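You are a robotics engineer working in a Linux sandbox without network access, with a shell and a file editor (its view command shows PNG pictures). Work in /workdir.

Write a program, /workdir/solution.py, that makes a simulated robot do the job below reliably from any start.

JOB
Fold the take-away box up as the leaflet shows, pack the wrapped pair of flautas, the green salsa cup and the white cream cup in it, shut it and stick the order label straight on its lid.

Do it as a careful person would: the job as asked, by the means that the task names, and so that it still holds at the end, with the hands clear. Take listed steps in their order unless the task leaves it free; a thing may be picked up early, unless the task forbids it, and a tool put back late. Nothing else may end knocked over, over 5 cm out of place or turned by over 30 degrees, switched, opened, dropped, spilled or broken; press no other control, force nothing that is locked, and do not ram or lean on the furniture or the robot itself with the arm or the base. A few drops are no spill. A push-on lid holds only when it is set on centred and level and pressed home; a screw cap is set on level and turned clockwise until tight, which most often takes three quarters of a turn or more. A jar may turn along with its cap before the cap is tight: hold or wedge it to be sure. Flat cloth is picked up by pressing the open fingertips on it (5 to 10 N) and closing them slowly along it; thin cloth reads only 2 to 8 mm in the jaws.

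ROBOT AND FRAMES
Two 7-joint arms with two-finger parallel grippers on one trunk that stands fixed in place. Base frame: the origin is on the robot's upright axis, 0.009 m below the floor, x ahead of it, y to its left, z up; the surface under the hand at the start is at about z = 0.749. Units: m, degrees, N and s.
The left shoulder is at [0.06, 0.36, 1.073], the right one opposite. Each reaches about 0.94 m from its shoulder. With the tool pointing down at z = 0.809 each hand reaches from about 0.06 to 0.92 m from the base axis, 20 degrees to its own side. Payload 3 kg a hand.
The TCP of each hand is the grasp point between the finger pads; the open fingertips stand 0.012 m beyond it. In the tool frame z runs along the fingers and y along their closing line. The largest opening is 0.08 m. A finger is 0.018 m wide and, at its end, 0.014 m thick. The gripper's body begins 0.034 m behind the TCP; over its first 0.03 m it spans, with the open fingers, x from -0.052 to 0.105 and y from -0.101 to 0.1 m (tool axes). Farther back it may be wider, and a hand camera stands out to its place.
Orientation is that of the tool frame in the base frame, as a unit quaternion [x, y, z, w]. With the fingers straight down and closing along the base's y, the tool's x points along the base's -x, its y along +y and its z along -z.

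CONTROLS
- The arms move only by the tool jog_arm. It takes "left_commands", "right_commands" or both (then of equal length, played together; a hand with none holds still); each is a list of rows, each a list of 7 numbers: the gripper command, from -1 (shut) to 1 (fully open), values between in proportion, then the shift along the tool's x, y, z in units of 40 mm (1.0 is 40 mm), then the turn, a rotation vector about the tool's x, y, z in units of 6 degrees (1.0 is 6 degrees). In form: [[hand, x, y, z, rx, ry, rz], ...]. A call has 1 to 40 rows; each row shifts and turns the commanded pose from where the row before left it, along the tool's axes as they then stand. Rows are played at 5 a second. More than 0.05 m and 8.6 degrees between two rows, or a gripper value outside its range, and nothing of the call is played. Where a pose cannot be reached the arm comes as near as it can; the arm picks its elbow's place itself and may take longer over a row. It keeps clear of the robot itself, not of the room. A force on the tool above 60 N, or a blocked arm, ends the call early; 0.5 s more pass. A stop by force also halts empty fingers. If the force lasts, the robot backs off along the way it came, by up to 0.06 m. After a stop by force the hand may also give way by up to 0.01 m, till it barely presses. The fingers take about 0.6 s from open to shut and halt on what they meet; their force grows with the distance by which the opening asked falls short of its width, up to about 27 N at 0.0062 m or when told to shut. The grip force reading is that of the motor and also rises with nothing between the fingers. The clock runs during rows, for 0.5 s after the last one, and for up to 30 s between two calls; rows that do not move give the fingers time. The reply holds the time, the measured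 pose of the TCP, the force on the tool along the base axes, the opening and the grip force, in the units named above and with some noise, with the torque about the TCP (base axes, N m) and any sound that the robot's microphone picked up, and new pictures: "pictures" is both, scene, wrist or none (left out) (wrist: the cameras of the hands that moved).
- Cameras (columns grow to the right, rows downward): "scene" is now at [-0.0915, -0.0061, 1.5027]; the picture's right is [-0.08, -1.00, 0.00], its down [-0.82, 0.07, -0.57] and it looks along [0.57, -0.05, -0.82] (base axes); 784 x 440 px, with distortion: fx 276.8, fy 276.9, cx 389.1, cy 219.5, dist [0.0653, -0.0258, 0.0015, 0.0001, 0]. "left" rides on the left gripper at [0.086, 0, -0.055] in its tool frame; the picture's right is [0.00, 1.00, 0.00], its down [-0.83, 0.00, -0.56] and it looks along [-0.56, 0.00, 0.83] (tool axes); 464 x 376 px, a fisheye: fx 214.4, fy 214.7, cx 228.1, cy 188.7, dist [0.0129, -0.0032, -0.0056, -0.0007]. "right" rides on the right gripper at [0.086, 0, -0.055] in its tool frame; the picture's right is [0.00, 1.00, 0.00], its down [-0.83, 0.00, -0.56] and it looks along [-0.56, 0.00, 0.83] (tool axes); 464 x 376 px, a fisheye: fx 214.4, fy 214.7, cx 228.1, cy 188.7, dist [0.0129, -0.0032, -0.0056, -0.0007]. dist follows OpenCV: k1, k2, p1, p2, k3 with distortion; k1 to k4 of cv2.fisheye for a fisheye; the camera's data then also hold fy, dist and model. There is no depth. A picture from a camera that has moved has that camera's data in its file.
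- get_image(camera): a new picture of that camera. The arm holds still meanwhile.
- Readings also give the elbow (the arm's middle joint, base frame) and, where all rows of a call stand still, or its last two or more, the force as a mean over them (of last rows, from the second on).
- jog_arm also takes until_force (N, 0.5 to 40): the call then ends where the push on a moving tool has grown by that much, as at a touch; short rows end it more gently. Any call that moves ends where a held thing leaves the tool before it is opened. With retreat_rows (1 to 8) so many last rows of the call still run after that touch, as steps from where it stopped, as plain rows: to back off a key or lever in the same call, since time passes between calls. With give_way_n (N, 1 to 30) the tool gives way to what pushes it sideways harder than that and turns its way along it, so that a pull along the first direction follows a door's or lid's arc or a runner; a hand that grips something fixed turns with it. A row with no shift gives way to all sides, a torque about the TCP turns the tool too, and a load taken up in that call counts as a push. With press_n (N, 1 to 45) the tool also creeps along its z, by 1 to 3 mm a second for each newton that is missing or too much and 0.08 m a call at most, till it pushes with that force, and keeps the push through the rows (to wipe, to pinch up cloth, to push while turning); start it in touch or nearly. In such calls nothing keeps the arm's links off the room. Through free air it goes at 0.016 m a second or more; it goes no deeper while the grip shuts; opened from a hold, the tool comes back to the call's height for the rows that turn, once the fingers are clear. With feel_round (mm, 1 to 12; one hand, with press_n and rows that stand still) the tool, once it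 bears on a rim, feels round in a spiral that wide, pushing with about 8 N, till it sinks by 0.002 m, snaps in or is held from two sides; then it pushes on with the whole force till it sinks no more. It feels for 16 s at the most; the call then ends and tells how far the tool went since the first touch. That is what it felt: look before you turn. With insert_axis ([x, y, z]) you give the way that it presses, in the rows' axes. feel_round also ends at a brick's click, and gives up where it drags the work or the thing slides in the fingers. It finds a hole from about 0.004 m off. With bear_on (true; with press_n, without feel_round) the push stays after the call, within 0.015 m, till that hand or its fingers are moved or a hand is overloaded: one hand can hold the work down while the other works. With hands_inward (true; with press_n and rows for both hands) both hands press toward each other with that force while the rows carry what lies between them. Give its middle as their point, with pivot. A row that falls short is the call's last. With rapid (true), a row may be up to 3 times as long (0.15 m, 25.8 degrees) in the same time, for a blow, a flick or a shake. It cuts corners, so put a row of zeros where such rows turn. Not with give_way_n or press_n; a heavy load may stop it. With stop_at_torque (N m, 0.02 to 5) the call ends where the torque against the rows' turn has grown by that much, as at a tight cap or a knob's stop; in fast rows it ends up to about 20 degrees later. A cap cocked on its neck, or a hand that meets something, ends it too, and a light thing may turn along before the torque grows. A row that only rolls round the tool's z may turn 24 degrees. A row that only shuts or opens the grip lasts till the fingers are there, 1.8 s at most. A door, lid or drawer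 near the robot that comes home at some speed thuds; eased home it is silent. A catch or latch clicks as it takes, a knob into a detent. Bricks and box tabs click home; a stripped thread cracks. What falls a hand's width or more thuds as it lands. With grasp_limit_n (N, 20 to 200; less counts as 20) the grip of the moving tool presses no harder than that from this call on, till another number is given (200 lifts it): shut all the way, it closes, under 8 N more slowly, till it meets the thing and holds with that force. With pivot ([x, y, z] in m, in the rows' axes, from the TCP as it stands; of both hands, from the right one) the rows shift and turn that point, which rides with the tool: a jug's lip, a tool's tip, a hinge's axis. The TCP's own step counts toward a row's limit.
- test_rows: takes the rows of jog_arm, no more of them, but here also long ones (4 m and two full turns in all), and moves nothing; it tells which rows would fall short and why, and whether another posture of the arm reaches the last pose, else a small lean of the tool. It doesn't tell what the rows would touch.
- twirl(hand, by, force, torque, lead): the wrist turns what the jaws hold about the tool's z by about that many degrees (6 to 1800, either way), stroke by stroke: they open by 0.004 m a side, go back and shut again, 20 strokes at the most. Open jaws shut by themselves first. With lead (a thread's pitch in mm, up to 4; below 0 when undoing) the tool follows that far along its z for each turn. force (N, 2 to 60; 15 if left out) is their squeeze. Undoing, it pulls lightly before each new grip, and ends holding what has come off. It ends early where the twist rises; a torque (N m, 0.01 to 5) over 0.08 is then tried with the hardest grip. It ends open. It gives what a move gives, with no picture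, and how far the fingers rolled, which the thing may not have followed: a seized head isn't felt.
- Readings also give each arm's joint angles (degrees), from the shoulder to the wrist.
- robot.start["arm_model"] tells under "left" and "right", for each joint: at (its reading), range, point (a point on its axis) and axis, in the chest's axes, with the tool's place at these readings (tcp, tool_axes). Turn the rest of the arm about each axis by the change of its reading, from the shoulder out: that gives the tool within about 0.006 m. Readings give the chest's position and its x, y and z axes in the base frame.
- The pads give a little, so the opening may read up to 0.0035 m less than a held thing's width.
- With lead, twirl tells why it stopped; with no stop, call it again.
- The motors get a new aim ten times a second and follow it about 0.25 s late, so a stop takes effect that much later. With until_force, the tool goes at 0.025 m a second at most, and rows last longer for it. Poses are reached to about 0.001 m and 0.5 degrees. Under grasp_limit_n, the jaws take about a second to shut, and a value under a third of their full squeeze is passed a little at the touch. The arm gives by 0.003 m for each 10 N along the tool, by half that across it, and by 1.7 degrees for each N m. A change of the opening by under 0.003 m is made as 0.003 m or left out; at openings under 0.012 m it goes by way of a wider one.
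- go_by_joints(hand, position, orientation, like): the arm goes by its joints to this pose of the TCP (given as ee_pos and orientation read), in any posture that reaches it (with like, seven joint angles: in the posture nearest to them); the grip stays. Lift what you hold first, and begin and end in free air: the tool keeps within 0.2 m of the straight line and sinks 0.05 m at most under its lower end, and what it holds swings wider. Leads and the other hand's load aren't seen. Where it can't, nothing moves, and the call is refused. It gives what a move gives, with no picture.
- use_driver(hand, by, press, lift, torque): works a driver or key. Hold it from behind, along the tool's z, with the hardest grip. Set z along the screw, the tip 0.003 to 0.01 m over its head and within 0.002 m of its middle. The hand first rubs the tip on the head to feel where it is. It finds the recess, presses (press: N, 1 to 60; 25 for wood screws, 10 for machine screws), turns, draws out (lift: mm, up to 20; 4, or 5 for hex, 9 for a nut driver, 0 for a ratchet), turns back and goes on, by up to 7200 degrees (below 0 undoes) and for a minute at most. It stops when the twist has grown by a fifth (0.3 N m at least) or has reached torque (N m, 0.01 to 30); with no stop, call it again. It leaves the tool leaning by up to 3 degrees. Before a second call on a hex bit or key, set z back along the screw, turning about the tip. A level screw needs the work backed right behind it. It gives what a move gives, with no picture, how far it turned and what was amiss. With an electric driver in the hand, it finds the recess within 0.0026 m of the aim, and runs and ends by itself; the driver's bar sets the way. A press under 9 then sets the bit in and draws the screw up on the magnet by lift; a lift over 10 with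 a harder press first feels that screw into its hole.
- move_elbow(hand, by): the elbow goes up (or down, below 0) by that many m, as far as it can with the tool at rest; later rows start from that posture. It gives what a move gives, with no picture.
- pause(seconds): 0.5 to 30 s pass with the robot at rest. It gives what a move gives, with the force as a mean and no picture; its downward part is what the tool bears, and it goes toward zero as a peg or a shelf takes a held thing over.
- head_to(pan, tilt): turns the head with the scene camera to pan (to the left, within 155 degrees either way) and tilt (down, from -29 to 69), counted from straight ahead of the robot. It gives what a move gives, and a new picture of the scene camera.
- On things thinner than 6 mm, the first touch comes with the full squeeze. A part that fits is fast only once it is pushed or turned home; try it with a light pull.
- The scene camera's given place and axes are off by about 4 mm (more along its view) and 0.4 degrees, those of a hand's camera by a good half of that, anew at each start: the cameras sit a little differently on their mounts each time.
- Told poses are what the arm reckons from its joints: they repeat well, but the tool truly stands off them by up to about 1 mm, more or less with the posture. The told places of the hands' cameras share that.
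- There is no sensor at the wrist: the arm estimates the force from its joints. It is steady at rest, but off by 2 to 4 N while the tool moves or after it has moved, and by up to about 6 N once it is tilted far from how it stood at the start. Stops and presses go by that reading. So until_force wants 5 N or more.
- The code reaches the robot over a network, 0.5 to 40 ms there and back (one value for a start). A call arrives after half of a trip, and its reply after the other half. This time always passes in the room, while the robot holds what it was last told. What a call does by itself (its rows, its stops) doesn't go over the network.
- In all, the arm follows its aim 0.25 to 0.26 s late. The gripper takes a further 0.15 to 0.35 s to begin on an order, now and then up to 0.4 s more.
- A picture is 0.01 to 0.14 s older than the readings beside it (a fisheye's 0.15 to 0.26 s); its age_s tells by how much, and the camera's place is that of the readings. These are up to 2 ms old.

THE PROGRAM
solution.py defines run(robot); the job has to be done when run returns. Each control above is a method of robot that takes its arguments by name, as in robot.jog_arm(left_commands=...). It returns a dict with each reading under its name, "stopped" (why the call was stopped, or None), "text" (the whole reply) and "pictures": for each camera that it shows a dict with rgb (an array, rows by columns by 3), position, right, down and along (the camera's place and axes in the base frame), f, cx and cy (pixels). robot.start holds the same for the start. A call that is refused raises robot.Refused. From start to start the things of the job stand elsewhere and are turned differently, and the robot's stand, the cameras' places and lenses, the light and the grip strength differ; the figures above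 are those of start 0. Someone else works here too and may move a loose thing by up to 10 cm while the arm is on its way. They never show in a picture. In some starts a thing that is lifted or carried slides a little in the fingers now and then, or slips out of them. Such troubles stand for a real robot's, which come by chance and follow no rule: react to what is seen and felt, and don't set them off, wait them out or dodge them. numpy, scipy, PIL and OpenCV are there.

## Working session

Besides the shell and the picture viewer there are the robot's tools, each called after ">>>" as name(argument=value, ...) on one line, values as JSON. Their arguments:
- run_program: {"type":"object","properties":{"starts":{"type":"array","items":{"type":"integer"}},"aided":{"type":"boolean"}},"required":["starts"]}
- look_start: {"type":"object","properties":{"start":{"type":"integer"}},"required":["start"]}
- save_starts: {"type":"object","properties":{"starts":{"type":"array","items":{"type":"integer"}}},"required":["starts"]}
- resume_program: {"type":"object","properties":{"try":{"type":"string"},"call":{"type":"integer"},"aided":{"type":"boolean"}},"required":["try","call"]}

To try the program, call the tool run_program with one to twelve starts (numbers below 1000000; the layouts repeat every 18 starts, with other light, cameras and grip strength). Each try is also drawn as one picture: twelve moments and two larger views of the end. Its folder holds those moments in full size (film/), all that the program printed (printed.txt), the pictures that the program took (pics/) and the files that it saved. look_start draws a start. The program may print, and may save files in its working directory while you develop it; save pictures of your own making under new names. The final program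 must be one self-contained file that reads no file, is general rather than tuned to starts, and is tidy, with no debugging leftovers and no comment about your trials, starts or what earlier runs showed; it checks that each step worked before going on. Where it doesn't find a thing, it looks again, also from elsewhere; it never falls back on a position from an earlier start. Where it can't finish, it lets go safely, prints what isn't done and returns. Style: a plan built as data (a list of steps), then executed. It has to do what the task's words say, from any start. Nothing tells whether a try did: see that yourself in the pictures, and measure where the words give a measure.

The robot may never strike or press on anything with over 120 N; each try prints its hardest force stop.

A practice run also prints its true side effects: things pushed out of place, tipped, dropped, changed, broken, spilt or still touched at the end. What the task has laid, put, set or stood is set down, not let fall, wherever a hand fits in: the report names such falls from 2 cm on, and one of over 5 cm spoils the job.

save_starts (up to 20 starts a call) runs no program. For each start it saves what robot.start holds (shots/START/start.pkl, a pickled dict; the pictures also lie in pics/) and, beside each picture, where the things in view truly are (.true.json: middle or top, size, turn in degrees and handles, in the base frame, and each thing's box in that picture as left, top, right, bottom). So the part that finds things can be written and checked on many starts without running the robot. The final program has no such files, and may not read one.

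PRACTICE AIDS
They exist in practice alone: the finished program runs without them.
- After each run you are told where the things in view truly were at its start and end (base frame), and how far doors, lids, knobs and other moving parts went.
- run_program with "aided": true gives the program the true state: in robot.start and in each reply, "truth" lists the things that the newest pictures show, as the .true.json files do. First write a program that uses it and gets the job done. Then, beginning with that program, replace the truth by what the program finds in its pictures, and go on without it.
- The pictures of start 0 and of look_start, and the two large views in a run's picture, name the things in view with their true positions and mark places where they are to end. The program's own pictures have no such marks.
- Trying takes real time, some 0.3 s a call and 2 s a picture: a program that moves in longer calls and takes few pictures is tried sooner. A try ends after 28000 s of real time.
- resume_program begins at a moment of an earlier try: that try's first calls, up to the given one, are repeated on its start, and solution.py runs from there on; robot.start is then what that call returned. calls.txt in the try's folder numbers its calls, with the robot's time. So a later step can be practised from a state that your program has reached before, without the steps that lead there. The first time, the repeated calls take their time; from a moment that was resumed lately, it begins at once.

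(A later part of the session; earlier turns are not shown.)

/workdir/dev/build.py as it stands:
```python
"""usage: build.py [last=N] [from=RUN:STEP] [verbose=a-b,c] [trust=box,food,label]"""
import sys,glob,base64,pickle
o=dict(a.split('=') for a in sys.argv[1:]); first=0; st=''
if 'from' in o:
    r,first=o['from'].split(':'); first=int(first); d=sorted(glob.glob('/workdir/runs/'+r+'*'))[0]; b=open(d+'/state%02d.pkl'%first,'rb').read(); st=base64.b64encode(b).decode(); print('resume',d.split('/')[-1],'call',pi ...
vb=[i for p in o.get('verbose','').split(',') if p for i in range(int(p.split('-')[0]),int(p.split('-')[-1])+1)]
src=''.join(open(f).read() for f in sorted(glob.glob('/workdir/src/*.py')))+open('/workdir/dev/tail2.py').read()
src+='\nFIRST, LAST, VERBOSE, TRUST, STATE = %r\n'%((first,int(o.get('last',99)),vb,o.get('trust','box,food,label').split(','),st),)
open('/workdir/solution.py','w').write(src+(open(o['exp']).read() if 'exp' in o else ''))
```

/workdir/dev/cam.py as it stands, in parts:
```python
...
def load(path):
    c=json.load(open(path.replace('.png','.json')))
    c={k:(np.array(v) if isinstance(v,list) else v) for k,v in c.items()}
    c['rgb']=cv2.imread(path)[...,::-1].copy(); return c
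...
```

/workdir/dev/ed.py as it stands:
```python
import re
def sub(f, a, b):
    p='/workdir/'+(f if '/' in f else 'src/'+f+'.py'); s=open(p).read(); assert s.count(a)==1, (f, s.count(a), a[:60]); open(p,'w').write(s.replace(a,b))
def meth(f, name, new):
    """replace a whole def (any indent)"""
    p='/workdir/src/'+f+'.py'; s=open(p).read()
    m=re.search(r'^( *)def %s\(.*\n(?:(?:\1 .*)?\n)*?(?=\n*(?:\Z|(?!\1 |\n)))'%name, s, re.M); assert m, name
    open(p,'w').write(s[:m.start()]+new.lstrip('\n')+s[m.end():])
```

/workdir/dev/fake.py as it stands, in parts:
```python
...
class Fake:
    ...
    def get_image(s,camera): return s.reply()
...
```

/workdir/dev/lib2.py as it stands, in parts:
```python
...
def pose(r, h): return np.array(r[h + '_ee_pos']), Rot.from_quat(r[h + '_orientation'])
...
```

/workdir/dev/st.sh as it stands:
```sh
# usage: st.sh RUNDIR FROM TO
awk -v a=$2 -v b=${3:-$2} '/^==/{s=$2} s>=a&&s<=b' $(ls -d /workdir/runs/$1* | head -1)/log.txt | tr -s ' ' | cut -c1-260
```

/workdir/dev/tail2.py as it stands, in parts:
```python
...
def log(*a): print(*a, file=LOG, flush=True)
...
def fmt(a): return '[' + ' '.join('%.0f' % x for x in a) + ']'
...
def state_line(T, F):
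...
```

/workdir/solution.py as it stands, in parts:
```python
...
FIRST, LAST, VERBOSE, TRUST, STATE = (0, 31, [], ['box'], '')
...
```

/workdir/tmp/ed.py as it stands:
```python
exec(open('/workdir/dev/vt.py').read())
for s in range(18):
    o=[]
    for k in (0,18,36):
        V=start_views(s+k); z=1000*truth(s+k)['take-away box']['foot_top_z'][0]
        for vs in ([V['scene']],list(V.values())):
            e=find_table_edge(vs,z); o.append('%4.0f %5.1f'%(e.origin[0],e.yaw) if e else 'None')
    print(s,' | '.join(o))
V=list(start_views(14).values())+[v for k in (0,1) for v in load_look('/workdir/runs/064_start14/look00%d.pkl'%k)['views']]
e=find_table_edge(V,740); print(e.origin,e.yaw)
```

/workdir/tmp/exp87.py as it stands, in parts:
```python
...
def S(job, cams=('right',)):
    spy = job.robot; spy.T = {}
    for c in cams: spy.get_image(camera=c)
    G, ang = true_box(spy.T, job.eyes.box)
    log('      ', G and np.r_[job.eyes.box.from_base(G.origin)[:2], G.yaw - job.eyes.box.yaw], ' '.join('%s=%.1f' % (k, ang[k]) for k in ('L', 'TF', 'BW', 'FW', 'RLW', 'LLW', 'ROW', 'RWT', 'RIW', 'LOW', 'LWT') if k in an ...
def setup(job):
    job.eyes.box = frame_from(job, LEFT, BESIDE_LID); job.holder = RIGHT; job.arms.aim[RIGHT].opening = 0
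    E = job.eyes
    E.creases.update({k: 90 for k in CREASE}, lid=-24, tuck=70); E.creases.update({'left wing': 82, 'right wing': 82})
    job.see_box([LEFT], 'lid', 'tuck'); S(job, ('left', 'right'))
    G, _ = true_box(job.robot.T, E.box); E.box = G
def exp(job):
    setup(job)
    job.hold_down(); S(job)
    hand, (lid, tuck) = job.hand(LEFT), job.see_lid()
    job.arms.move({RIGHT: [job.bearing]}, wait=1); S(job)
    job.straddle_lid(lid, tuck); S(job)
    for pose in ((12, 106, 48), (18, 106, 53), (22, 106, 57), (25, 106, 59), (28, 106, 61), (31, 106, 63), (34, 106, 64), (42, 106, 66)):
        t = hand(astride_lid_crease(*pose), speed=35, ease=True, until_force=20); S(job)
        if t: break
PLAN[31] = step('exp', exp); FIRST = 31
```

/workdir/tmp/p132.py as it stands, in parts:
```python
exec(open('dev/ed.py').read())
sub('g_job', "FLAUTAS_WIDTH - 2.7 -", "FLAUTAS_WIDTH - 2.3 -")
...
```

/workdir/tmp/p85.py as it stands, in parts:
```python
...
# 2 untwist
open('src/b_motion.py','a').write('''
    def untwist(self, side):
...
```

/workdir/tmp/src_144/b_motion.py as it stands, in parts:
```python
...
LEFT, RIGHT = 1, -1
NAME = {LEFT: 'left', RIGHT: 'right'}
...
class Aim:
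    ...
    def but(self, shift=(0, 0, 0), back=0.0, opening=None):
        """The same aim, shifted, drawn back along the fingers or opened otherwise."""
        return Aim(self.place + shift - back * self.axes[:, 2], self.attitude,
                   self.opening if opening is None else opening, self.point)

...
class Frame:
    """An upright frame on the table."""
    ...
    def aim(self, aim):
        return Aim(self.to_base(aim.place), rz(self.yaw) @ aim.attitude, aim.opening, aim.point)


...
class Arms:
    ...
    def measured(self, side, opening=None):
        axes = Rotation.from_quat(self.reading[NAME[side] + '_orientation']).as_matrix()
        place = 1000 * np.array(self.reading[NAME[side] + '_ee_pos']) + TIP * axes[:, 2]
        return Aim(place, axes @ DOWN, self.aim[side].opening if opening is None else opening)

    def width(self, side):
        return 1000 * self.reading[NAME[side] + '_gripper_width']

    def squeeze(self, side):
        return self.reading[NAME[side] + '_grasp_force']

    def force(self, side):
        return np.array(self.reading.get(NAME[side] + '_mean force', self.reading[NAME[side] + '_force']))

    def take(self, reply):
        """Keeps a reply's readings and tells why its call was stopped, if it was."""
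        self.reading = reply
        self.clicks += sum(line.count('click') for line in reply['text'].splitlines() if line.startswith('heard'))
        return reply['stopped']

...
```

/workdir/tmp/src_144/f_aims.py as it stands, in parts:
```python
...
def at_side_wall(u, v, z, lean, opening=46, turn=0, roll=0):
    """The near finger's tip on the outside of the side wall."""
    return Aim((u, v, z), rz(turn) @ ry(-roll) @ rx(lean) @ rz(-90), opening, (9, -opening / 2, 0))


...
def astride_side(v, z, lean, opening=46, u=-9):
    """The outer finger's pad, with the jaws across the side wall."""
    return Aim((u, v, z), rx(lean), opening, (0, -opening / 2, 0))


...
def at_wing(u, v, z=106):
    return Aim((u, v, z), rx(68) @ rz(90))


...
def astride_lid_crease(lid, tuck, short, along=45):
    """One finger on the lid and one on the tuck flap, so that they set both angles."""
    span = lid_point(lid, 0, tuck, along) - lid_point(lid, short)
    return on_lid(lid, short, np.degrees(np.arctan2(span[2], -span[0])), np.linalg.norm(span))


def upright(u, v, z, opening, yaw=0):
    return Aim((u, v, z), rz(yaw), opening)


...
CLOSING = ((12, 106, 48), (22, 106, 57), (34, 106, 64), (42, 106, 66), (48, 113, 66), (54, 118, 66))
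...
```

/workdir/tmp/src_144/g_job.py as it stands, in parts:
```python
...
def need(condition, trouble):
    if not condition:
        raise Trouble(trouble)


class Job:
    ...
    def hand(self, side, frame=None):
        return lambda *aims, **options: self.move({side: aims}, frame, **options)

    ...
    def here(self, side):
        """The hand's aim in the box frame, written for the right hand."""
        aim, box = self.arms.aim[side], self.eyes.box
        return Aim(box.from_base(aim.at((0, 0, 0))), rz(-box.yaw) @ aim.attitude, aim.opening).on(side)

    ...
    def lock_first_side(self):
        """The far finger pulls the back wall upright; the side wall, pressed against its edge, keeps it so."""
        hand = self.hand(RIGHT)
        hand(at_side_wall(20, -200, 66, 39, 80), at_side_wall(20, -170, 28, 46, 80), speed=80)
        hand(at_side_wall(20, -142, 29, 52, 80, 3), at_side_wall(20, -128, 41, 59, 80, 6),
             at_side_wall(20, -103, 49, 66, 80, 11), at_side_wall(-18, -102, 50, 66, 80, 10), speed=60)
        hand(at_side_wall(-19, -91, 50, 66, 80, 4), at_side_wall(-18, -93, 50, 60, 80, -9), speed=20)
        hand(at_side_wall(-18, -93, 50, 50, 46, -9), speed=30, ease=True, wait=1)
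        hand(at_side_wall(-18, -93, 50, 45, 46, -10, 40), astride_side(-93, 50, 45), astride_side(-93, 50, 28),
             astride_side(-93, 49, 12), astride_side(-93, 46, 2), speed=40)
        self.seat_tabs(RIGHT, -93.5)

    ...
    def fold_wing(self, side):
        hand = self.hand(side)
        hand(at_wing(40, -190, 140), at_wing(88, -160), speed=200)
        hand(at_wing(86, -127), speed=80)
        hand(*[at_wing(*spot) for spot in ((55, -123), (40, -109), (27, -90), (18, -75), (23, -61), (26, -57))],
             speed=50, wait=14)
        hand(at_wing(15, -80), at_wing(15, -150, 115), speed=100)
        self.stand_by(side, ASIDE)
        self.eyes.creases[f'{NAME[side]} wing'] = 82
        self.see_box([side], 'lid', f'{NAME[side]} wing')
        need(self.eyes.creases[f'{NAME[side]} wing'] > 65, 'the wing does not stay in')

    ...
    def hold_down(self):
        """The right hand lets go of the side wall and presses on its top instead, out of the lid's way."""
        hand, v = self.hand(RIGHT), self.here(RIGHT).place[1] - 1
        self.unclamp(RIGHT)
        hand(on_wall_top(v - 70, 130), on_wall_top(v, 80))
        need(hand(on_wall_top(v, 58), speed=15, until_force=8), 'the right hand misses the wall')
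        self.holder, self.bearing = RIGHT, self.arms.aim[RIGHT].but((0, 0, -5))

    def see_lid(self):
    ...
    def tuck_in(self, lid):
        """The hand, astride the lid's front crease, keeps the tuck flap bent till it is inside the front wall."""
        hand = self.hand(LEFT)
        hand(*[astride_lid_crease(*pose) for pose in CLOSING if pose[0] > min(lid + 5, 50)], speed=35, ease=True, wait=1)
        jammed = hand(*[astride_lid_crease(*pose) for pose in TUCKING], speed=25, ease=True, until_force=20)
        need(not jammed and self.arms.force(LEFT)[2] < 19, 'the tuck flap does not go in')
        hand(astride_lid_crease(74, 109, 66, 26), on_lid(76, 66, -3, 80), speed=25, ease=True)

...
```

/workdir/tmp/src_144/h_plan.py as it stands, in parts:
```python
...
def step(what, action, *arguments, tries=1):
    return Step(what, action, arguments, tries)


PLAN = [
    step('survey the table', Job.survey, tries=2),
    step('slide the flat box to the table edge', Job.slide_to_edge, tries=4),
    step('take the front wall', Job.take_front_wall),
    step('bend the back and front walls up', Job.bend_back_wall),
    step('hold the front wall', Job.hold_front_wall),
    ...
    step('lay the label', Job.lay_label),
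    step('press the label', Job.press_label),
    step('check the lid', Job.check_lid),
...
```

```bash
cd /workdir && cat runs/147*/log.txt | cut -c1-230; ls runs/147*/pics | grep png | tail -5
```

```text
== 31 exp @0
   look 0 left box[1 1 2] y0 t0 BW=91 LLW=81 RIW=95 RLW=81 RWT=85 TF=70 flaut[34 0 17] y0 t0 salsa[-22 -58 16] y56 t0 cream[-21 33 16] y27 t0
   box [455 -19 -0] moved 4 err [ 3.  -0.2 -0.3] L -26/nan TF 66/70
       [0. 0. 0.] TF=69.5 BW=90.8 FW=89.6 RLW=80.6 LLW=81.3 ROW=89.6 RWT=85.1 RIW=95.3 FR [-1 -0 -1]
 t566 R[-41 -96 33] w26.5  
 t567 R[-44 -96 93] w26.5  
 t569 R[-20 -205 170] w79.9  
   by joints right [13 -10 1 158 47 35 -25] None
 t574 R[-46 -97 80] w0.0  
 t576 R[-46 -97 58] d[0 -0 8] w0.0 stopped in row 7 (right hand): TOUCH 
       [0. 0. 0.] TF=69.5 BW=90.8 FW=89.6 RLW=80.6 LLW=81.3 ROW=89.6 RWT=84.8 RIW=94.5 FR [-1 -1 3]
 t577 L[70 150 215] w80.0  
   look 1 left right box[0 0 2] y0 t0 BW=91 LLW=81 RIW=94 RLW=81 RWT=85 TF=70 flaut[33 -1 17] y0 t0 salsa[-23 -59 16] y56 t0 cream[-22 32 16] y27 t0
   box [453 -20 -0] moved 1 err [ 1.  -0.8 -0. ] L -28/nan TF 68/70
 t581 R[406 -115 805] d[1 -0 5] w0.0 F[-0 -0 17]  
       [-1.   0.8  0. ] TF=69.5 BW=90.7 FW=89.6 RLW=80.6 LLW=81.3 ROW=90.4 RWT=84.8 RIW=94.5 FR [-0 -0 17]
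 t583 L[100 -45 255] w62.0  
 t585 L[52 -45 176] w62.0  
 t588 L[68 -45 160] w39.4  
 t589 L[68 -45 150] w47.6  
       [-1.   1.8  0. ] L=-0.1 TF=114.2 BW=90.7 FW=89.6 RLW=80.6 ROW=90.4 RWT=84.8 RIW=94.5 FR [-0 0 13]
 t591 L[48 -45 135] w58.8  
       [-1.   1.8  0. ] L=14.0 TF=108.2 BW=90.7 FW=89.6 RLW=80.6 ROW=90.3 RWT=84.8 RIW=94.5 FR [-0 0 13]
 t592 L[43 -45 128] w62.0  
       [-1.   1.8  0. ] L=19.5 TF=108.9 BW=90.7 FW=89.6 RLW=80.6 ROW=90.3 RWT=84.8 RIW=94.5 FR [-0 0 13]
 t593 L[40 -45 123] w65.1  
       [-1.   1.8  0. ] L=22.9 TF=109.0 BW=90.7 FW=89.6 RLW=81.8 ROW=90.2 RWT=84.8 RIW=94.5 FR [-0 0 13]
 t594 L[38 -45 120] w65.1  
       [-1.   1.8  0. ] L=23.9 TF=109.2 BW=90.7 FW=89.6 RLW=82.4 ROW=90.3 RWT=84.8 RIW=94.5 FR [-0 0 13]
 t596 L[36 -45 117] w66.7 g3  
       [-1.   1.8  0. ] L=24.8 TF=110.7 BW=90.8 FW=89.6 RLW=82.9 ROW=90.2 RWT=84.8 RIW=94.5 FR [-0 0 13]
 t597 L[34 -45 113] d[2 0 2] w67.4 g3 F[3 2 7]  
       [-2.   1.8  0. ] L=25.0 TF=112.0 BW=90.9 FW=89.6 RLW=83.1 ROW=90.1 RWT=84.9 RIW=94.4 FR [-0 0 13]
 t599 L[32 -45 111] w67.1 g3  
       [-3.   1.8  0. ] L=29.3 TF=112.9 BW=91.2 FW=89.6 RLW=85.4 ROW=90.0 RWT=90.8 RIW=88.6 FR [-0 0 13]
 t600 L[27 -45 105] w71.3  
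       [-3.   1.8  0. ] L=38.4 TF=111.3 BW=91.2 FW=89.6 RLW=87.8 ROW=90.0 RWT=90.8 RIW=88.6 FR [-0 0 13]
END box[-3 2 2] y0 t0 BW=91 L=38 LLW=81 RLW=88 TF=111 flaut[31 1 17] y0 t0 salsa[-25 -57 16] y56 t0 cream[-24 35 16] y27 t0
469_right.png
471_right.png
473_right.png
475_right.png
477_right.png
```

```bash
cd /workdir && python - <<'E'
import glob,pickle,re
def short(n): return ''.join(w[0] for w in n.split()[2:]).upper()
for d in sorted(glob.glob('runs/11[268]_*')+glob.glob('runs/129_*')+glob.glob('runs/13[04]_*')):
    A={};B={}
    for f in sorted(glob.glob(d+'/look*.pkl')):
        L=pickle.load(open(f,'rb')); a={short(t['name']):t['now'] for t in L['T'].values() if 'now' in t}
        if L['step'][0]<=30: A.update(a)
        if L['step'][0]>=33: B.update(a)
    if B: print(d[5:], ' '.join('%s %.1f'%(k,A.get(k,0)) for k in ('LLW','RLW','LOW','ROW','BW')), '|', ' '.join('%s %.0f>%.0f'%(k,A.get(k,0),B.get(k,0)) for k in ('LWT','RWT')))
E
sh dev/st.sh 135 32 | cut -c1-200 | head -30
```

```text
112_start30 LLW 81.4 RLW 81.4 LOW 89.6 ROW 89.6 BW 89.1 | LWT 90>90 RWT 85>89
112_start32 LLW 82.0 RLW 81.0 LOW 89.6 ROW 89.6 BW 90.1 | LWT 91>91 RWT 84>88
112_start33 LLW 81.1 RLW 82.1 LOW 89.6 ROW 89.6 BW 90.4 | LWT 88>89 RWT 91>90
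112_start34 LLW 80.4 RLW 80.9 LOW 89.6 ROW 89.6 BW 90.4 | LWT 91>91 RWT 87>89
112_start35 LLW 80.8 RLW 78.9 LOW 89.6 ROW 89.6 BW 89.8 | LWT 86>88 RWT 90>89
112_start54 LLW 81.9 RLW 82.2 LOW 89.6 ROW 89.6 BW 89.8 | LWT 90>90 RWT 90>89
112_start55 LLW 81.6 RLW 81.4 LOW 89.6 ROW 89.6 BW 90.4 | LWT 85>87 RWT 88>88
112_start57 LLW 81.1 RLW 80.5 LOW 89.6 ROW 89.6 BW 89.0 | LWT 92>92 RWT 89>91
112_start63 LLW 81.0 RLW 81.7 LOW 89.6 ROW 89.6 BW 90.1 | LWT 90>90 RWT 86>88
112_start65 LLW 82.3 RLW 81.0 LOW 89.6 ROW 89.6 BW 89.4 | LWT 90>90 RWT 86>91
116_start18 LLW 80.6 RLW 81.3 LOW 89.6 ROW 89.6 BW 89.9 | LWT 91>91 RWT 91>90
116_start19 LLW 80.7 RLW 80.4 LOW 89.6 ROW 89.6 BW 89.7 | LWT 90>90 RWT 88>88
116_start21 LLW 82.2 RLW 80.0 LOW 89.6 ROW 89.6 BW 90.0 | LWT 92>92 RWT 89>89
116_start22 LLW 80.5 RLW 82.0 LOW 89.6 ROW 89.6 BW 89.6 | LWT 90>90 RWT 90>89
116_start23 LLW 81.5 RLW 81.4 LOW 89.6 ROW 89.6 BW 89.5 | LWT 88>89 RWT 90>90
116_start25 LLW 80.1 RLW 80.8 LOW 89.6 ROW 89.6 BW 90.0 | LWT 88>88 RWT 90>89
116_start27 LLW 82.0 RLW 81.9 LOW 89.6 ROW 89.6 BW 89.5 | LWT 89>89 RWT 88>88
116_start28 LLW 81.1 RLW 81.2 LOW 89.6 ROW 89.6 BW 90.0 | LWT 88>88 RWT 90>89
116_start31 LLW 81.0 RLW 82.4 LOW 89.6 ROW 89.6 BW 89.8 | LWT 89>89 RWT 84>84
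118_start20 LLW 79.8 RLW 81.2 LOW 89.6 ROW 89.6 BW 89.6 | LWT 82>89 RWT 85>90
118_start26 LLW 81.7 RLW 80.7 LOW 89.6 ROW 89.6 BW 90.5 | LWT 81>85 RWT 82>86
118_start29 LLW 81.4 RLW 81.7 LOW 89.6 ROW 89.6 BW 89.5 | LWT 81>89 RWT 84>88
118_start34 LLW 80.9 RLW 81.0 LOW 89.6 ROW 89.6 BW 90.5 | LWT 81>87 RWT 85>87
118_start37 LLW 81.4 RLW 81.3 LOW 89.6 ROW 89.6 BW 90.5 | LWT 84>88 RWT 86>88
118_start40 LLW 81.4 RLW 81.0 LOW 89.6 ROW 89.6 BW 90.3 | LWT 82>88 RWT 90>89
118_start41 LLW 82.4 RLW 81.4 LOW 89.6 ROW 89.6 BW 89.2 | LWT 81>81 RWT 82>87
118_start57 LLW 81.4 RLW 80.0 LOW 89.6 ROW 89.6 BW 89.3 | LWT 83>89 RWT 84>90
118_start60 LLW 80.6 RLW 81.4 LOW 89.6 ROW 89.7 BW 89.7 | LWT 80>89 RWT 79>89
118_start63 LLW 81.6 RLW 81.9 LOW 89.6 ROW 89.6 BW 89.6 | LWT 82>89 RWT 81>83
129_start24 LLW 81.1 RLW 82.5 LOW 89.6 ROW 89.6 BW 90.1 | LWT 88>89 RWT 84>84
129_start36 LLW 81.2 RLW 81.3 LOW 89.6 ROW 89.6 BW 89.5 | LWT 90>90 RWT 91>90
129_start38 LLW 80.4 RLW 79.3 LOW 89.6 ROW 89.6 BW 90.2 | LWT 83>88 RWT 89>88
129_start39 LLW 81.4 RLW 81.5 LOW 89.6 ROW 89.6 BW 89.3 | LWT 84>87 RWT 88>88
129_start42 LLW 81.8 RLW 81.1 LOW 89.6 ROW 89.6 BW 89.4 | LWT 90>90 RWT 89>89
129_start43 LLW 79.6 RLW 80.6 LOW 89.6 ROW 89.6 BW 90.5 | LWT 91>91 RWT 91>90
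129_start44 LLW 80.6 RLW 80.8 LOW 89.6 ROW 89.6 BW 90.3 | LWT 89>89 RWT 87>87
129_start45 LLW 81.4 RLW 81.2 LOW 89.6 ROW 89.6 BW 90.0 | LWT 89>89 RWT 90>89
129_start46 LLW 81.4 RLW 81.1 LOW 89.6 ROW 89.6 BW 90.2 | LWT 84>88 RWT 87>87
129_start47 LLW 80.6 RLW 81.6 LOW 89.6 ROW 89.6 BW 90.5 | LWT 88>88 RWT 86>88
129_start48 LLW 81.7 RLW 82.4 LOW 89.6 ROW 89.6 BW 89.6 | LWT 90>90 RWT 90>88
129_start49 LLW 82.1 RLW 80.8 LOW 89.6 ROW 89.6 BW 89.8 | LWT 91>91 RWT 88>88
130_start37 LLW 81.2 RLW 81.2 LOW 89.6 ROW 89.6 BW 90.8 | LWT 84>87 RWT 89>88
130_start41 LLW 79.6 RLW 81.6 LOW 89.6 ROW 89.6 BW 90.7 | LWT 91>91 RWT 90>89
130_start50 LLW 80.9 RLW 80.2 LOW 89.6 ROW 89.6 BW 90.8 | LWT 90>90 RWT 88>88
130_start52 LLW 82.3 RLW 80.2 LOW 89.6 ROW 89.6 BW 90.1 | LWT 90>90 RWT 91>90
130_start53 LLW 80.2 RLW 80.4 LOW 89.6 ROW 89.6 BW 90.6 | LWT 89>89 RWT 88>87
```

```bash
cd /workdir && for r in 135 136 138 143; do echo "--- $r"; cat runs/${r}_*/log.txt runs/${r}_*/printed.txt | sed 's/flaut.*//; s/ LLW=[0-9]*//; s/ [LR]IW=[0-9]*//g' | cut -c1-190 | head -40; done; grep -n "def shut_lid" -A28 tmp/src_133/g_job.py
```

```text
--- 135
L [-1 9 123] w 69.7 F [-0.7  0.8  4.8] None box[8 2 1] y0 t0 BW=91 L=36 LWT=87 RLW=87 RWT=88 TF=98 
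--- 136
L [-16 7 89] w 62.9 F [ 3.1  2.3 21.5] None box[12 0 1] y0 t0 BW=91 L=62 LWT=87 RLW=88 RWT=88 TF=100 
--- 138
== 31 hold the box down @394
 t575 R[-37 -94 32] w26.4  :: box[1 2 1] y0 t0 BW=91 L=-29 RLW=81 RWT=88 TF=70 
 t576 R[-40 -94 92] w26.4  :: box[1 2 1] y0 t0 BW=91 L=-29 RLW=81 RWT=88 TF=70 
 t578 R[-20 -205 170] w80.0  :: box[1 2 1] y0 t0 BW=91 L=-29 LWT=85 RLW=81 RWT=88 TF=70 
 t583 R[-46 -95 80] w0.0  :: box[1 2 1] y0 t0 BW=91 L=-29 LWT=85 RLW=81 RWT=88 TF=70 
 t585 R[-46 -95 58] d[-1 -1 7] w0.0 stopped in row 7 (right hand): TOUCH :: box[1 2 1] y0 t0 BW=91 L=-29 LWT=85 RLW=81 RWT=88 TF=70 
 t586 R[-47 -95 71] d[1 0 3] w0.0 F[1 1 13]  :: box[1 2 1] y0 t0 BW=91 L=-29 LWT=85 RLW=81 RWT=88 TF=70 
== 32 shut the lid @406
 t587 L[98 10 257] w61.6  :: box[1 2 1] y0 t0 BW=91 L=-29 RLW=81 RWT=88 TF=70 
 t590 L[49 10 176] w61.6  :: box[1 2 1] y0 t0 BW=91 L=-22 LWT=85 RLW=81 RWT=88 TF=115 
 t592 L[68 10 160] w40.3 F[1 2 6]  :: box[1 2 1] y0 t0 BW=91 L=-5 LWT=85 RLW=81 RWT=88 TF=111 
 t593 L[68 10 150] w47.5  :: box[1 2 1] y0 t0 BW=91 LWT=85 RLW=81 RWT=88 TF=113 
 t596 L[32 10 111] d[-0 -0 2] w69.2 F[-1 1 8]  :: box[1 2 1] y0 t0 BW=91 L=31 LWT=87 RLW=86 TF=107 
 t598 L[19 10 97] w61.6  :: box[2 2 1] y-1 t0 BW=91 L=53 LWT=87 RLW=88 TF=118 
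 t599 L[12 10 84] d[0 1 3] w62.0 g4 F[3 -1 9]  :: box[2 2 1] y-1 t0 BW=91 L=66 LWT=87 RLW=88 TF=115 
 t601 L[10 10 79] w80.0 F[-0 1 5]  :: box[0 4 1] y-1 t0 BW=91 L=75 LWT=87 RWT=88 TF=101 
 t603 L[7 10 65] d[2 -0 4] w79.4 F[-1 3 11]  :: box[-1 4 1] y-1 t0 BW=91 L=91 LWT=87 RWT=88 
 t604 L[7 10 105] w80.0  :: box[-1 4 1] y-1 t0 BW=91 L=91 LWT=87 RWT=88 
 t609 R[-20 -205 170] w80.0  :: box[-1 4 1] y-1 t0 BW=91 L=91 LWT=87 RWT=88 
== 33 check the lid @428
 t613 L[70 40 200] w80.0  
   by joints left [40 23 5 104 -3 53 -134] None
   look 0 left right box[-1 4 1] y-1 t0 BW=91 L=91 LWT=87 RWT=88 
   box [447 -126 -1] moved 4 err [ 0.4 -1.4 -0.4] L 91/91
END box[-0 1 1] y0 t0 BW=91 L=91 LWT=87 RWT=88 
--- 143
== 31 hold the box down @394
 t575 R[-37 -94 32] w26.4  
 t576 R[-40 -94 92] w26.4  
 t578 R[-20 -205 170] w80.0  
 t583 R[-46 -95 80] w0.0  
 t585 R[-46 -95 58] d[-1 0 7] w0.0 stopped in row 8 (right hand): TOUCH 
== 32 shut the lid @399
 t586 L[70 150 215] w79.6  :: box[1 2 1] y0 t0 BW=91 L=-29 RLW=81 RWT=88 TF=70 
   look 0 left right box[1 2 1] y0 t0 BW=91 L=-29 LWT=85 RLW=81 RWT=88 TF=70 
   box [450 -128 1] moved 4 err [ 1.9 -1.2  0.9] L -25/-29 TF 63/70
 t589 R[400 -222 819] d[1 -0 5] w0.0 F[1 1 19]  :: box[-2 1 1] y-1 t0 BW=91 L=-29 LWT=85 RLW=81 RWT=88 TF=70 
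 t591 L[95 -45 260] w61.6  :: box[-2 1 1] y-1 t0 BW=91 L=-29 RLW=81 RWT=88 TF=70 
 t594 L[45 -45 175] w61.6 F[1 0 6]  :: box[-2 1 1] y-1 t0 BW=91 L=-22 LWT=85 RLW=81 RWT=88 TF=116 
 t596 L[68 -45 160] d[0 -0 3] w40.3 g3 F[2 3 7]  :: box[-2 1 1] y-1 t0 BW=91 L=-7 LWT=85 RLW=81 RWT=88 TF=110 
 t597 L[68 -45 150] w47.5  :: box[-2 1 1] y-1 t0 BW=91 L=-3 LWT=85 RLW=81 RWT=88 TF=112 
 t601 L[19 -45 97] w77.9  :: box[8 1 -3] y-1 t0 BW=91 L=54 LWT=88 RLW=88 TF=85 
 t603 L[12 -45 84] d[-1 -0 3] w74.2 F[-2 2 6]  :: box[7 1 -3] y-1 t0 BW=91 L=66 LWT=88 RLW=88 TF=85 
 t604 L[10 -45 79] w80.0  :: box[4 2 -3] y0 t0 BW=91 L=72 LWT=88 RLW=88 TF=70 
 t607 L[7 -45 65] d[2 -1 7] w79.2 F[-2 5 15]  :: box[4 1 1] y0 t0 BW=91 L=86 LWT=88 RLW=88 TF=55 
 t609 L[7 -45 105] w80.0  :: box[3 1 1] y1 t0 BW=91 L=55 LWT=88 RLW=88 TF=56 
 t612 L[70 150 215] d[-1 -2 -0] w80.0  :: box[3 1 1] y1 t0 BW=91 L=42 LWT=88 RLW=88 TF=56 
   look 1 left right box[3 1 1] y1 t0 BW=91 L=42 LWT=88 RLW=88 TF=56 
   box [443 -128 1] moved 3 err [-0.4 -1.2 -0.8] L 45/42 TF 54/56
TROUBLE the lid springs open
   look 2 left right box[0 1 1] y1 t0 BW=91 L=42 LWT=88 RLW=88 TF=56 
 t618 L[70 150 215] w80.0  :: box[0 1 1] y1 t0 BW=91 L=42 LWT=88 RLW=88 TF=56 
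   look 3 left right box[0 1 1] y1 t0 BW=91 L=42 LWT=88 RLW=88 TF=56 
   box [442 -129 1] moved 1 err [-1.  -1.6 -0.6] L 45/42 TF 55/56
 t621 R[400 -222 819] d[0 -0 5] w0.0 F[2 2 19]  :: box[1 2 1] y1 t0 BW=91 L=42 LWT=88 RLW=88 TF=56 
 t624 L[3 -45 148] w68.0  :: box[1 2 1] y1 t0 BW=91 L=42 LWT=88 RLW=88 TF=56 
 t626 L[10 -45 111] w62.1  :: box[1 2 1] y1 t0 BW=90 L=52 LWT=88 RLW=88 TF=98 
 t628 L[19 -45 97] w62.4  :: box[1 2 1] y1 t0 BW=90 L=57 LWT=88 RLW=88 TF=117 
 t629 L[12 -45 84] d[1 1 3] w62.9 g4 F[-1 1 8]  :: box[1 2 1] y-0 t0 BW=90 L=66 LWT=88 RLW=88 TF=114 
 t631 L[10 -45 79] d[1 2 0] w80.0  :: box[-1 3 1] y2 t0 BW=91 L=74 LWT=88 RLW=88 TF=102 
 t633 L[7 -45 65] d[2 1 5] w79.6 F[-1 5 11]  :: box[-1 3 1] y2 t0 BW=91 L=91 LWT=88 RLW=88 
 t634 L[7 -45 105] w80.0  :: box[-1 3 1] y2 t0 BW=91 L=91 LWT=88 RLW=88 
 t637 L[70 150 215] d[-0 0 -2] w80.0  :: box[-1 3 1] y2 t0 BW=91 L=91 LWT=88 RLW=88 
   look 4 left right box[-1 3 1] y2 t0 BW=91 L=91 LWT=88 RLW=88 
   box [440 -129 2] moved 3 err [-1.2 -2.6 -1. ] L 93/91 TF 72/89
 t644 R[-20 -205 170] w80.0  :: box[1 3 1] y1 t0 BW=91 L=91 LWT=88 RLW=88 
435:    def shut_lid(self):
436-        """The hand, astride the lid's front crease, keeps the tuck flap bent till it is inside the front wall."""
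437-        hand, lid, tuck = self.hand(LEFT), self.eyes.creases['lid'], self.eyes.creases['tuck']
438-        above = on_tuck(lid, tuck, 51, 62, 13.5).but((14, 0, 16))
439-        hand(above.but((0, 0, 30)))
440-        hand(above, on_tuck(lid + 3, 90, 51, 62, 13.5), on_tuck(lid + 8, 112, 51, 62, 13.5), speed=60)
441-        hand(on_tuck(-8, 114, 39, 55), astride_lid_crease(-3, 112, 24, 39), speed=40, ease=True, wait=2)
442-        hand(astride_lid_crease(-3, 112, 34), speed=40, ease=True)
443-        self.unclamp(RIGHT)
444-        hand(*[astride_lid_crease(lid, 106, short) for lid, short in ((12, 48), (22, 57), (34, 64))], speed=35, ease=True)
445-        for more in (0, 8, 16):
446-            way = [astride_lid_crease(lid, tuck + more, 66, along) for lid, tuck, along in TUCKING]
447-            hand(*way[:3], speed=35, ease=True)
448-            jammed = hand(*way[3:], speed=25, ease=True, until_force=20)
449-            if not jammed:
450-                break
451-        need(not jammed, 'the tuck flap does not go in')
452-        hand(astride_lid_crease(74, 109, 66, 26), on_lid(76, 66, -3, 80), speed=25, ease=True)
453-        jammed = hand(*[on_lid(lid, 65, lean, 80) for lid, lean in ((81, 4), (85, 14), (91, 24))],
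454-                      speed=25, wait=2, until_force=30)
455-        hand(on_lid(91, 65, 24, 80).but((0, 0, 40)), speed=40)
456-        need(not jammed, 'the lid does not go down')
457-        self.eyes.creases.update({'lid': 90, 'tuck': 90, 'back': 90, 'left wing': 90, 'right wing': 90})
458-
459-    def check_lid(self):
460-        """Presses the lid home again if it stands open."""
461-        hand = self.hand(LEFT)
462-        for _ in range(3):
463-            self.stand_by(LEFT, OVER_LID)
```

```bash
cd /workdir
python - <<'E'
exec(open('dev/ed.py').read())
sub('g_job','''        self.holder, self.bearing = RIGHT, self.arms.aim[RIGHT].but((0, 0, -5))
''','''        self.holder = RIGHT
        self.bearing = self.arms.aim[RIGHT].but((0, -1.5, -5))  # a wall that leans in would catch the lid's wing
''')
sub('g_job','''        hand(at_side_wall(-18, -93, 50, 45, 46, -10, 40), astride_side(-93, 50, 45), astride_side(-93, 50, 28),
             astride_side(-93, 49, 12), astride_side(-93, 46, 2), speed=40)
''','''        hand(at_side_wall(-18, -93, 50, 45, 46, -10, 40), astride_side(-93, 50, 45), speed=40)
        self.arms.lift_elbow(RIGHT)
        hand(astride_side(-93, 50, 28), astride_side(-93, 49, 12), astride_side(-93, 46, 2), speed=40)
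''')
s=open('src/b_motion.py').read()
s+='''
    def lift_elbow(self, side):
        """Raises an elbow that has swung far aside, while its hand stays where it is."""
        for _ in range(2):
            if abs(self.reading[NAME[side] + '_joint angles'][2]) > 32:
                self.take(self.robot.move_elbow(hand=NAME[side], by=0.1))
'''
open('src/b_motion.py','w').write(s)
t=open('tmp/exp87.py').read()
t=t[:t.index('    for pose in ((12')]+'''    t = hand(*[astride_lid_crease(*pose) for pose in CLOSING[:3]], speed=35, ease=True, until_force=8); S(job)
    if t: hand(astride_lid_crease(*CLOSING[2]), speed=35, ease=True, until_force=20); S(job)
    job.tuck_in(34); S(job)
PLAN[31] = step('exp', exp); FIRST = 31
'''
open('tmp/exp87b.py','w').write(t)
E
python dev/build.py last=31 trust=box exp=tmp/exp87b.py
```

```text
(no output)
```

>>> resume_program(try="144_start87", call=389, aided=true)

```text
start 87: the program ran to its end; ended at 598 s after 30 calls; force stops 0; side effects: order box lid is still touched; order box right side is still touched; picture: runs/148_start87/film.png
truly, at the start (base frame, m): take-away box middle [0.488, -0.171, 0.737], turned -62.0 degrees; wrapped pair of flautas middle [0.589, 0.214, 0.757], turned 85.0 degrees; take-away box inside top [0.492, -0.169, 0.739], turned -62.0 degrees; green salsa cup middle [0.679, 0.163, 0.756], turned 85.0 degrees; white cream cup middle [0.686, 0.249, 0.756], turned 85.0 degrees; order label middle [0.495, -0.491, 0.811], turned -102.0 degrees; take-away box right wall top middle [0.566, -0.316, 0.737], turned to 0.0 degrees (shut 90.0, open 0.0); take-away box right outer wall middle [0.55, -0.285, 0.737], turned to 0.0 degrees (shut 90.0, open 0.0); take-away box right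 inner wall middle [0.583, -0.346, 0.737], turned to 0.0 degrees (shut 90.0, open 0.0); take-away box right front ear middle [0.466, -0.322, 0.737], turned to -0.0 degrees (shut 90.0, open 0.0); pink prep board middle [0.643, 0.209, 0.74], turned 85.0 degrees; label feeder middle [0.52, -0.497, 0.773], turned -102.0 degrees; take-away box right back ear middle [0.627, -0.235, 0.737], turned to 0.0 degrees (shut 90.0, open 0.0); take-away box front wall middle [0.407, -0.215, 0.737], turned to 0.0 degrees (shut 90.0, open 0.0); take-away box left lid wing middle [0.599, 0.014, 0.737], turned to 0.0 degrees (shut 90.0, open 0.0); take-away box left back ear middle [0.511, -0.02, 0.737], turned to 0.0 degrees (shut 90.0, open 0.0)
truly, at the end (base frame, m): take-away box middle [0.451, -0.018, 0.737], turned -90.0 degrees; wrapped pair of flautas middle [0.483, -0.019, 0.752], turned 90.0 degrees; take-away box inside top [0.455, -0.018, 0.739], turned -90.0 degrees; green salsa cup middle [0.428, -0.078, 0.751], turned 146.0 degrees; white cream cup middle [0.428, 0.014, 0.751], turned 118.0 degrees; order label middle [0.495, -0.491, 0.811], turned -102.0 degrees; take-away box right wall top middle [0.451, -0.113, 0.8], turned to 88.5 degrees (shut 90.0, open 0.0); take-away box right lid wing middle [0.446, -0.105, 0.793], turned to 88.7 degrees (shut 90.0, open 0.0); take-away box lid middle [0.453, -0.018, 0.816], turned to 74.0 degrees (shut 90.0, open 0.0); take-away box tuck flap middle [0.394, -0.018, 0.803], turned to 101.4 degrees (shut 90.0, open 0.0); take-away box right outer wall middle [0.451, -0.116, 0.769], turned to 89.6 degrees (shut 90.0, open 0.0); take-away box right inner wall middle [0.451, -0.109, 0.769], turned to 90.8 degrees (shut 90.0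, open 0.0); take-away box front wall middle [0.389, -0.018, 0.769], turned to 89.5 degrees (shut 90.0, open 0.0); take-away box back wall middle [0.512, -0.018, 0.769], turned to 91.2 degrees (shut 90.0, open 0.0); take-away box left lid wing middle [0.446, 0.07, 0.793], turned to 88.7 degrees (shut 90.0, open 0.0); take-away box left wall top middle [0.451, 0.077, 0.8], turned to 88.8 degrees (shut 90.0, open 0.0)
truly, parts that move: take-away box right wall top turns from 90 (shut) to 0 (open) degrees: 0 at the start, 0 to 88.5 on the way, 88.5 at the end; take-away box right outer wall turns from 90 (shut) to 0 (open) degrees: 0 at the start, 0 to 90 on the way, 89.6 at the end; take-away box right inner wall turns from 90 (shut) to 0 (open) degrees: 0 at the start, 0 to 95.3 on the way, 90.8 at the end; take-away box right front ear turns from 90 (shut) to 0 (open) degrees: -0 at the start, -0 to 89.6 on the way, 89.5 at the end; take-away box right back ear turns from 90 (shut) to 0 (open) degrees: 0 at the start, 0 to 0 on the way, 0 at the end; take-away box front wall turns from 90 (shut) to 0 (open) degrees: 0 at the start, 0 to 89.6 on the way, 89.5 at the end; take-away box left lid wing turns from 90 (shut) to 0 (open) degrees: 0 at the start, 0 to 88.7 on the way, 88.7 at the end; take-away box left back ear turns from 90 (shut) to 0 (open) degrees: 0 at the start, 0 to 0 on the way, 0 at the end
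```

```bash
cd /workdir && cat runs/148*/log.txt | sed 's/flaut.*//' | cut -c1-200 | tail -20
```

```text
       [0. 0. 0.] L=-27.4 TF=69.5 BW=90.8 FW=89.6 RLW=80.6 LLW=81.3 ROW=89.6 RWT=84.8 RIW=94.5 LWT=80.8 FR [-1 0 3]
 t577 L[70 150 215] w80.0  
   look 1 left right box[0 0 2] y0 t0 BW=91 L=-27 LLW=81 LWT=81 RIW=94 RLW=81 RWT=85 TF=70 
   box [453 -20 -0] moved 1 err [ 1.1 -0.5 -0.1] L -28/-27 TF 68/70
 t581 R[406 -116 806] d[0 -1 3] w0.0 F[-1 1 12]  
       [-1.1  0.5  0.1] L=-27.4 TF=69.5 BW=90.7 FW=89.6 RLW=80.6 LLW=81.3 ROW=89.6 RWT=84.9 RIW=94.5 LWT=80.8 FR [-1 1 12]
 t583 L[98 -45 255] w62.0  
 t585 L[51 -45 176] d[1 0 2] w62.0  
 t588 L[68 -45 160] w39.4  
 t589 L[68 -45 150] w47.6  
       [-1.1  0.5  0.1] L=-1.8 TF=115.1 BW=90.7 FW=89.6 RLW=80.6 LLW=81.2 ROW=89.9 RWT=84.9 RIW=94.5 LWT=80.8 FR [-2 1 13]
 t592 L[32 -45 111] d[5 -0 4] w68.1 stopped in row 10 (left hand): TOUCH 
       [-0.1  1.5  0.1] L=27.1 TF=109.8 BW=90.9 FW=89.6 RLW=82.9 LLW=82.9 ROW=89.6 RWT=88.5 RIW=90.8 LWT=88.8 FR [-1 1 3]
 t593 L[32 -45 111] d[1 -1 2] w68.2 F[-1 -2 8]  
       [-0.1  1.5  0.1] L=31.0 TF=108.7 BW=90.9 FW=89.6 RLW=85.3 LLW=85.3 ROW=89.6 RWT=88.5 RIW=90.8 LWT=88.8 FR [-1 2 2]
 t595 L[19 -45 97] w61.9  
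 t596 L[12 -45 84] d[1 0 3] w62.1 g4 F[3 4 6]  
 t598 L[10 -45 79] w80.0  
       [-2.1  1.5  0.1] L=74.0 TF=101.4 BW=91.2 FW=89.5 RLW=88.7 LLW=88.7 ROW=89.6 RWT=88.5 RIW=90.8 LWT=88.8 FR [-2 1 2]
END box[-2 2 2] y0 t0 BW=91 L=74 TF=101 
```

```bash
cd /workdir
python - <<'E'
exec(open('dev/ed.py').read())
sub('g_job','''        self.holder = RIGHT
        self.bearing = self.arms.aim[RIGHT].but((0, -1.5, -5))  # a wall that leans in would catch the lid's wing
''','''        self.holder = RIGHT
        hand(self.here(RIGHT).but((0, 0, -2.5)), wait=1)
        self.bearing = self.arms.measured(RIGHT).but((0, -2.3, -5))  # a wall that leans in would catch the lid's wing
''')
sub('g_job',"self.here(RIGHT).place[1] - 1\n","self.here(RIGHT).place[1] - 0.5\n")
sub('g_job','''        hand(*[astride_lid_crease(*pose) for pose in CLOSING if pose[0] > min(lid + 5, 50)], speed=35, ease=True, wait=1)
''','''        way = [astride_lid_crease(*pose) for pose in CLOSING if pose[0] > min(lid + 5, 50)]
        need(not hand(*way, speed=25, ease=True, wait=1, until_force=28), 'the wings do not go in')
''')
sub('g_job',"             speed=50, wait=14)\n        hand(at_wing(15, -80)","             speed=50, wait=32)\n        hand(at_wing(15, -80)")
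sub('h_plan',"Job.press_label),","Job.press_label, tries=3),")
t=open('tmp/exp87.py').read()
t=t[:t.index('def setup')]+'''def exp(job):
    A = job.arms; m = A.measured(LEFT); spy = job.robot
    job.eyes.box = E = Frame(m.place[0] - 29, m.place[1] + 35, m.place[2] - 76, 0); A.aim[LEFT].opening = 0
    spy.get_image(camera='right'); spy.get_image(camera='left'); log(state_line(spy.T, E), 'w', A.width(LEFT), 'g', A.squeeze(LEFT))
    hand = job.hand(LEFT)
    for opening in (0, 0, 0, 0, 36, 36):
        o = []
        for u in (29, 10, -8, -27, -46, 48):
            hand(upright(u, 35, 76, opening), speed=80, wait=2 * (u == 29))
            try: hand(upright(u, 35, 61 + u / 40, opening), speed=20, wait=1)
            except Trouble as e: o.append('STOP')
            o.append('%d:%s z%.1f g%.0f' % (u, fmt(A.force(LEFT)), A.measured(LEFT).place[2] - E.origin[2], A.squeeze(LEFT)))
            hand(upright(u, 35, 76, opening), speed=20)
        log('DAB', *o)
PLAN[36] = step('exp', exp); FIRST = 36
'''
open('tmp/exp78.py','w').write(t)
E
python dev/build.py last=36 trust=box exp=tmp/exp78.py
```

```text
(no output)
```

>>> resume_program(try="144_start78", call=459, aided=true)

```text
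start 78: the program ran to its end; ended at 829 s after 110 calls; force stops 0; side effects: none; picture: runs/149_start78/film.png
truly, at the start (base frame, m): take-away box middle [0.438, -0.119, 0.732], turned -45.0 degrees; wrapped pair of flautas middle [0.424, 0.421, 0.753], turned -25.0 degrees; take-away box inside top [0.44, -0.116, 0.734], turned -45.0 degrees; green salsa cup middle [0.352, 0.355, 0.752], turned -25.0 degrees; white cream cup middle [0.421, 0.323, 0.752], turned -25.0 degrees; order label middle [0.381, -0.426, 0.806], turned -105.0 degrees; take-away box right back ear middle [0.589, -0.139, 0.732], turned to 0.0 degrees (shut 90.0, open 0.0); take-away box right lid wing middle [0.646, -0.064, 0.732], turned to 0.0 degrees (shut 90.0, open 0.0); take-away box right wall top middle [0.555, -0.235, 0.732], turned to 0.0 degrees (shut 90.0, open 0.0); take-away box right outer wall middle [0.53, -0.21, 0.732], turned to 0.0 degrees (shut 90.0, open 0.0); take-away box right inner wall middle [0.579, -0.259, 0.732], turned to 0.0 degrees (shut 90.0, open 0.0); box leaflet middle [0.855, -0.06, 0.864], turned -82.0 degrees; take-away box back wall middle [0.503, -0.052, 0.732], turned to -0.0 degrees (shut 90.0, open 0.0); take-away box lid middle [0.567, 0.013, 0.732], turned to 0.0 degrees (shut 90.0, open 0.0); take-away box left lid wing middle [0.489, 0.091, 0.732], turned to 0.0 degrees (shut 90.0, open 0.0); take-away box tuck flap middle [0.629, 0.075, 0.732], turned to -0.0 degrees (shut 90.0, open 0.0)
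truly, at the end (base frame, m): order label middle [0.439, 0.034, 0.795], turned -90.0 degrees; take-away box lid middle [0.437, 0.07, 0.793], turned to 91.5 degrees (shut 90.0, open 0.0); take-away box back wall middle [0.498, 0.07, 0.764], turned to 90.7 degrees (shut 90.0, open 0.0); take-away box right wall top middle [0.437, -0.025, 0.795], turned to 90.9 degrees (shut 90.0, open 0.0); take-away box right lid wing middle [0.438, -0.017, 0.77], turned to 88.7 degrees (shut 90.0, open 0.0); take-away box right inner wall middle [0.437, -0.021, 0.764], turned to 88.7 degrees (shut 90.0, open 0.0); take-away box right outer wall middle [0.437, -0.028, 0.764], turned to 89.6 degrees (shut 90.0, open 0.0); take-away box right front ear middle [0.403, -0.025, 0.763], turned to 89.5 degrees (shut 90.0, open 0.0); take-away box tuck flap middle [0.378, 0.07, 0.763], turned to 88.1 degrees (shut 90.0, open 0.0); take-away box front wall middle [0.375, 0.07, 0.764], turned to 89.4 degrees (shut 90.0, open 0.0); take-away box left lid wing middle [0.437, 0.158, 0.77], turned to 89.0 degrees (shut 90.0, open 0.0); take-away box left wall top middle [0.436, 0.165, 0.796], turned to 90.3 degrees (shut 90.0, open 0.0); take-away box left inner wall middle [0.436, 0.162, 0.764], turned to 89.0 degrees (shut 90.0, open 0.0); take-away box left outer wall middle [0.436, 0.169, 0.764], turned to 89.6 degrees (shut 90.0, open 0.0); take-away box left front ear middle [0.402, 0.165, 0.763], turned to 89.5 degrees (shut 90.0, open 0.0); label feeder middle [0.407, -0.433, 0.768], turned -104.0 degrees
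truly, parts that move: take-away box right back ear turns from 90 (shut) to 0 (open) degrees: 0 at the start, 0 to 130.4 on the way, 89.5 at the end; take-away box right lid wing turns from 90 (shut) to 0 (open) degrees: 0 at the start, -1.4 to 144.7 on the way, 88.7 at the end; take-away box right wall top turns from 90 (shut) to 0 (open) degrees: 0 at the start, -0.1 to 99 on the way, 90.9 at the end; take-away box right outer wall turns from 90 (shut) to 0 (open) degrees: 0 at the start, 0 to 91.1 on the way, 89.6 at the end; take-away box right inner wall turns from 90 (shut) to 0 (open) degrees: 0 at the start, -0.1 to 110.6 on the way, 88.7 at the end; take-away box back wall turns from 90 (shut) to 0 (open) degrees: -0 at the start, -0 to 134.4 on the way, 90.7 at the end; take-away box lid turns from 90 (shut) to 0 (open) degrees: 0 at the start, -99.4 to 91.5 on the way, 91.5 at the end; take-away box left lid wing turns from 90 (shut) to 0 (open) degrees: 0 at the start, -3.5 to 142.8 on the way, 89 at the end
```

```bash
cd /workdir && grep -v "^ t" runs/149*/log.txt | cut -c1-300; grep stopped runs/149*/log.txt | cut -c1-200
```

```text
== 36 exp @0
box[-2 1 0] y0 t0 BW=91 L=91 RLW=88 RWT=92 TF=88 flaut[32 1 15] y1 t0 salsa[-20 -52 14] y-81 t0 cream[-21 31 14] y-84 t0 label[0 -35 63] y0 t2 w 0.0 g 24.2
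DAB 29:[-3 1 4] z65.3 g24 10:[1 0 4] z64.4 g24 -8:[-4 -0 7] z63.6 g24 -27:[-1 1 7] z62.8 g24 -46:[-2 -1 6] z62.2 g25 48:[-3 1 8] z65.9 g24
DAB 29:[-3 -2 5] z64.8 g24 10:[-2 -1 5] z64.4 g24 -8:[-2 1 7] z63.7 g24 -27:[-2 0 5] z62.9 g24 -46:[-3 -0 5] z62.4 g24 48:[1 0 4] z65.8 g24
DAB 29:[-3 1 6] z65.0 g25 10:[-2 2 8] z64.3 g24 -8:[-3 -1 4] z63.8 g24 -27:[-0 1 4] z62.9 g24 -46:[-2 -1 6] z62.3 g24 48:[-2 2 6] z66.1 g24
DAB 29:[-4 2 6] z65.1 g24 10:[-4 1 8] z64.5 g24 -8:[-1 0 8] z63.6 g24 -27:[-2 0 5] z63.1 g24 -46:[-1 0 5] z62.1 g24 48:[-2 0 7] z66.0 g24
DAB 29:[-1 -0 5] z65.1 g0 10:[-4 1 7] z64.5 g0 -8:[-4 1 6] z63.6 g0 -27:[-1 1 7] z62.9 g0 -46:[0 -2 2] z62.3 g0 48:[0 0 5] z65.8 g0
DAB 29:[-2 1 5] z65.4 g0 10:[-1 3 8] z64.3 g0 -8:[-4 1 6] z63.7 g0 -27:[-1 -1 9] z62.9 g0 -46:[-1 1 4] z62.2 g0 48:[-3 1 6] z65.8 g0
END box[-2 1 0] y0 t0 BW=91 L=91 RLW=88 RWT=92 TF=88 flaut[32 1 15] y1 t0 salsa[-20 -52 14] y-81 t0 cream[-21 31 14] y-84 t0 label[0 -35 63] y0 t2
```

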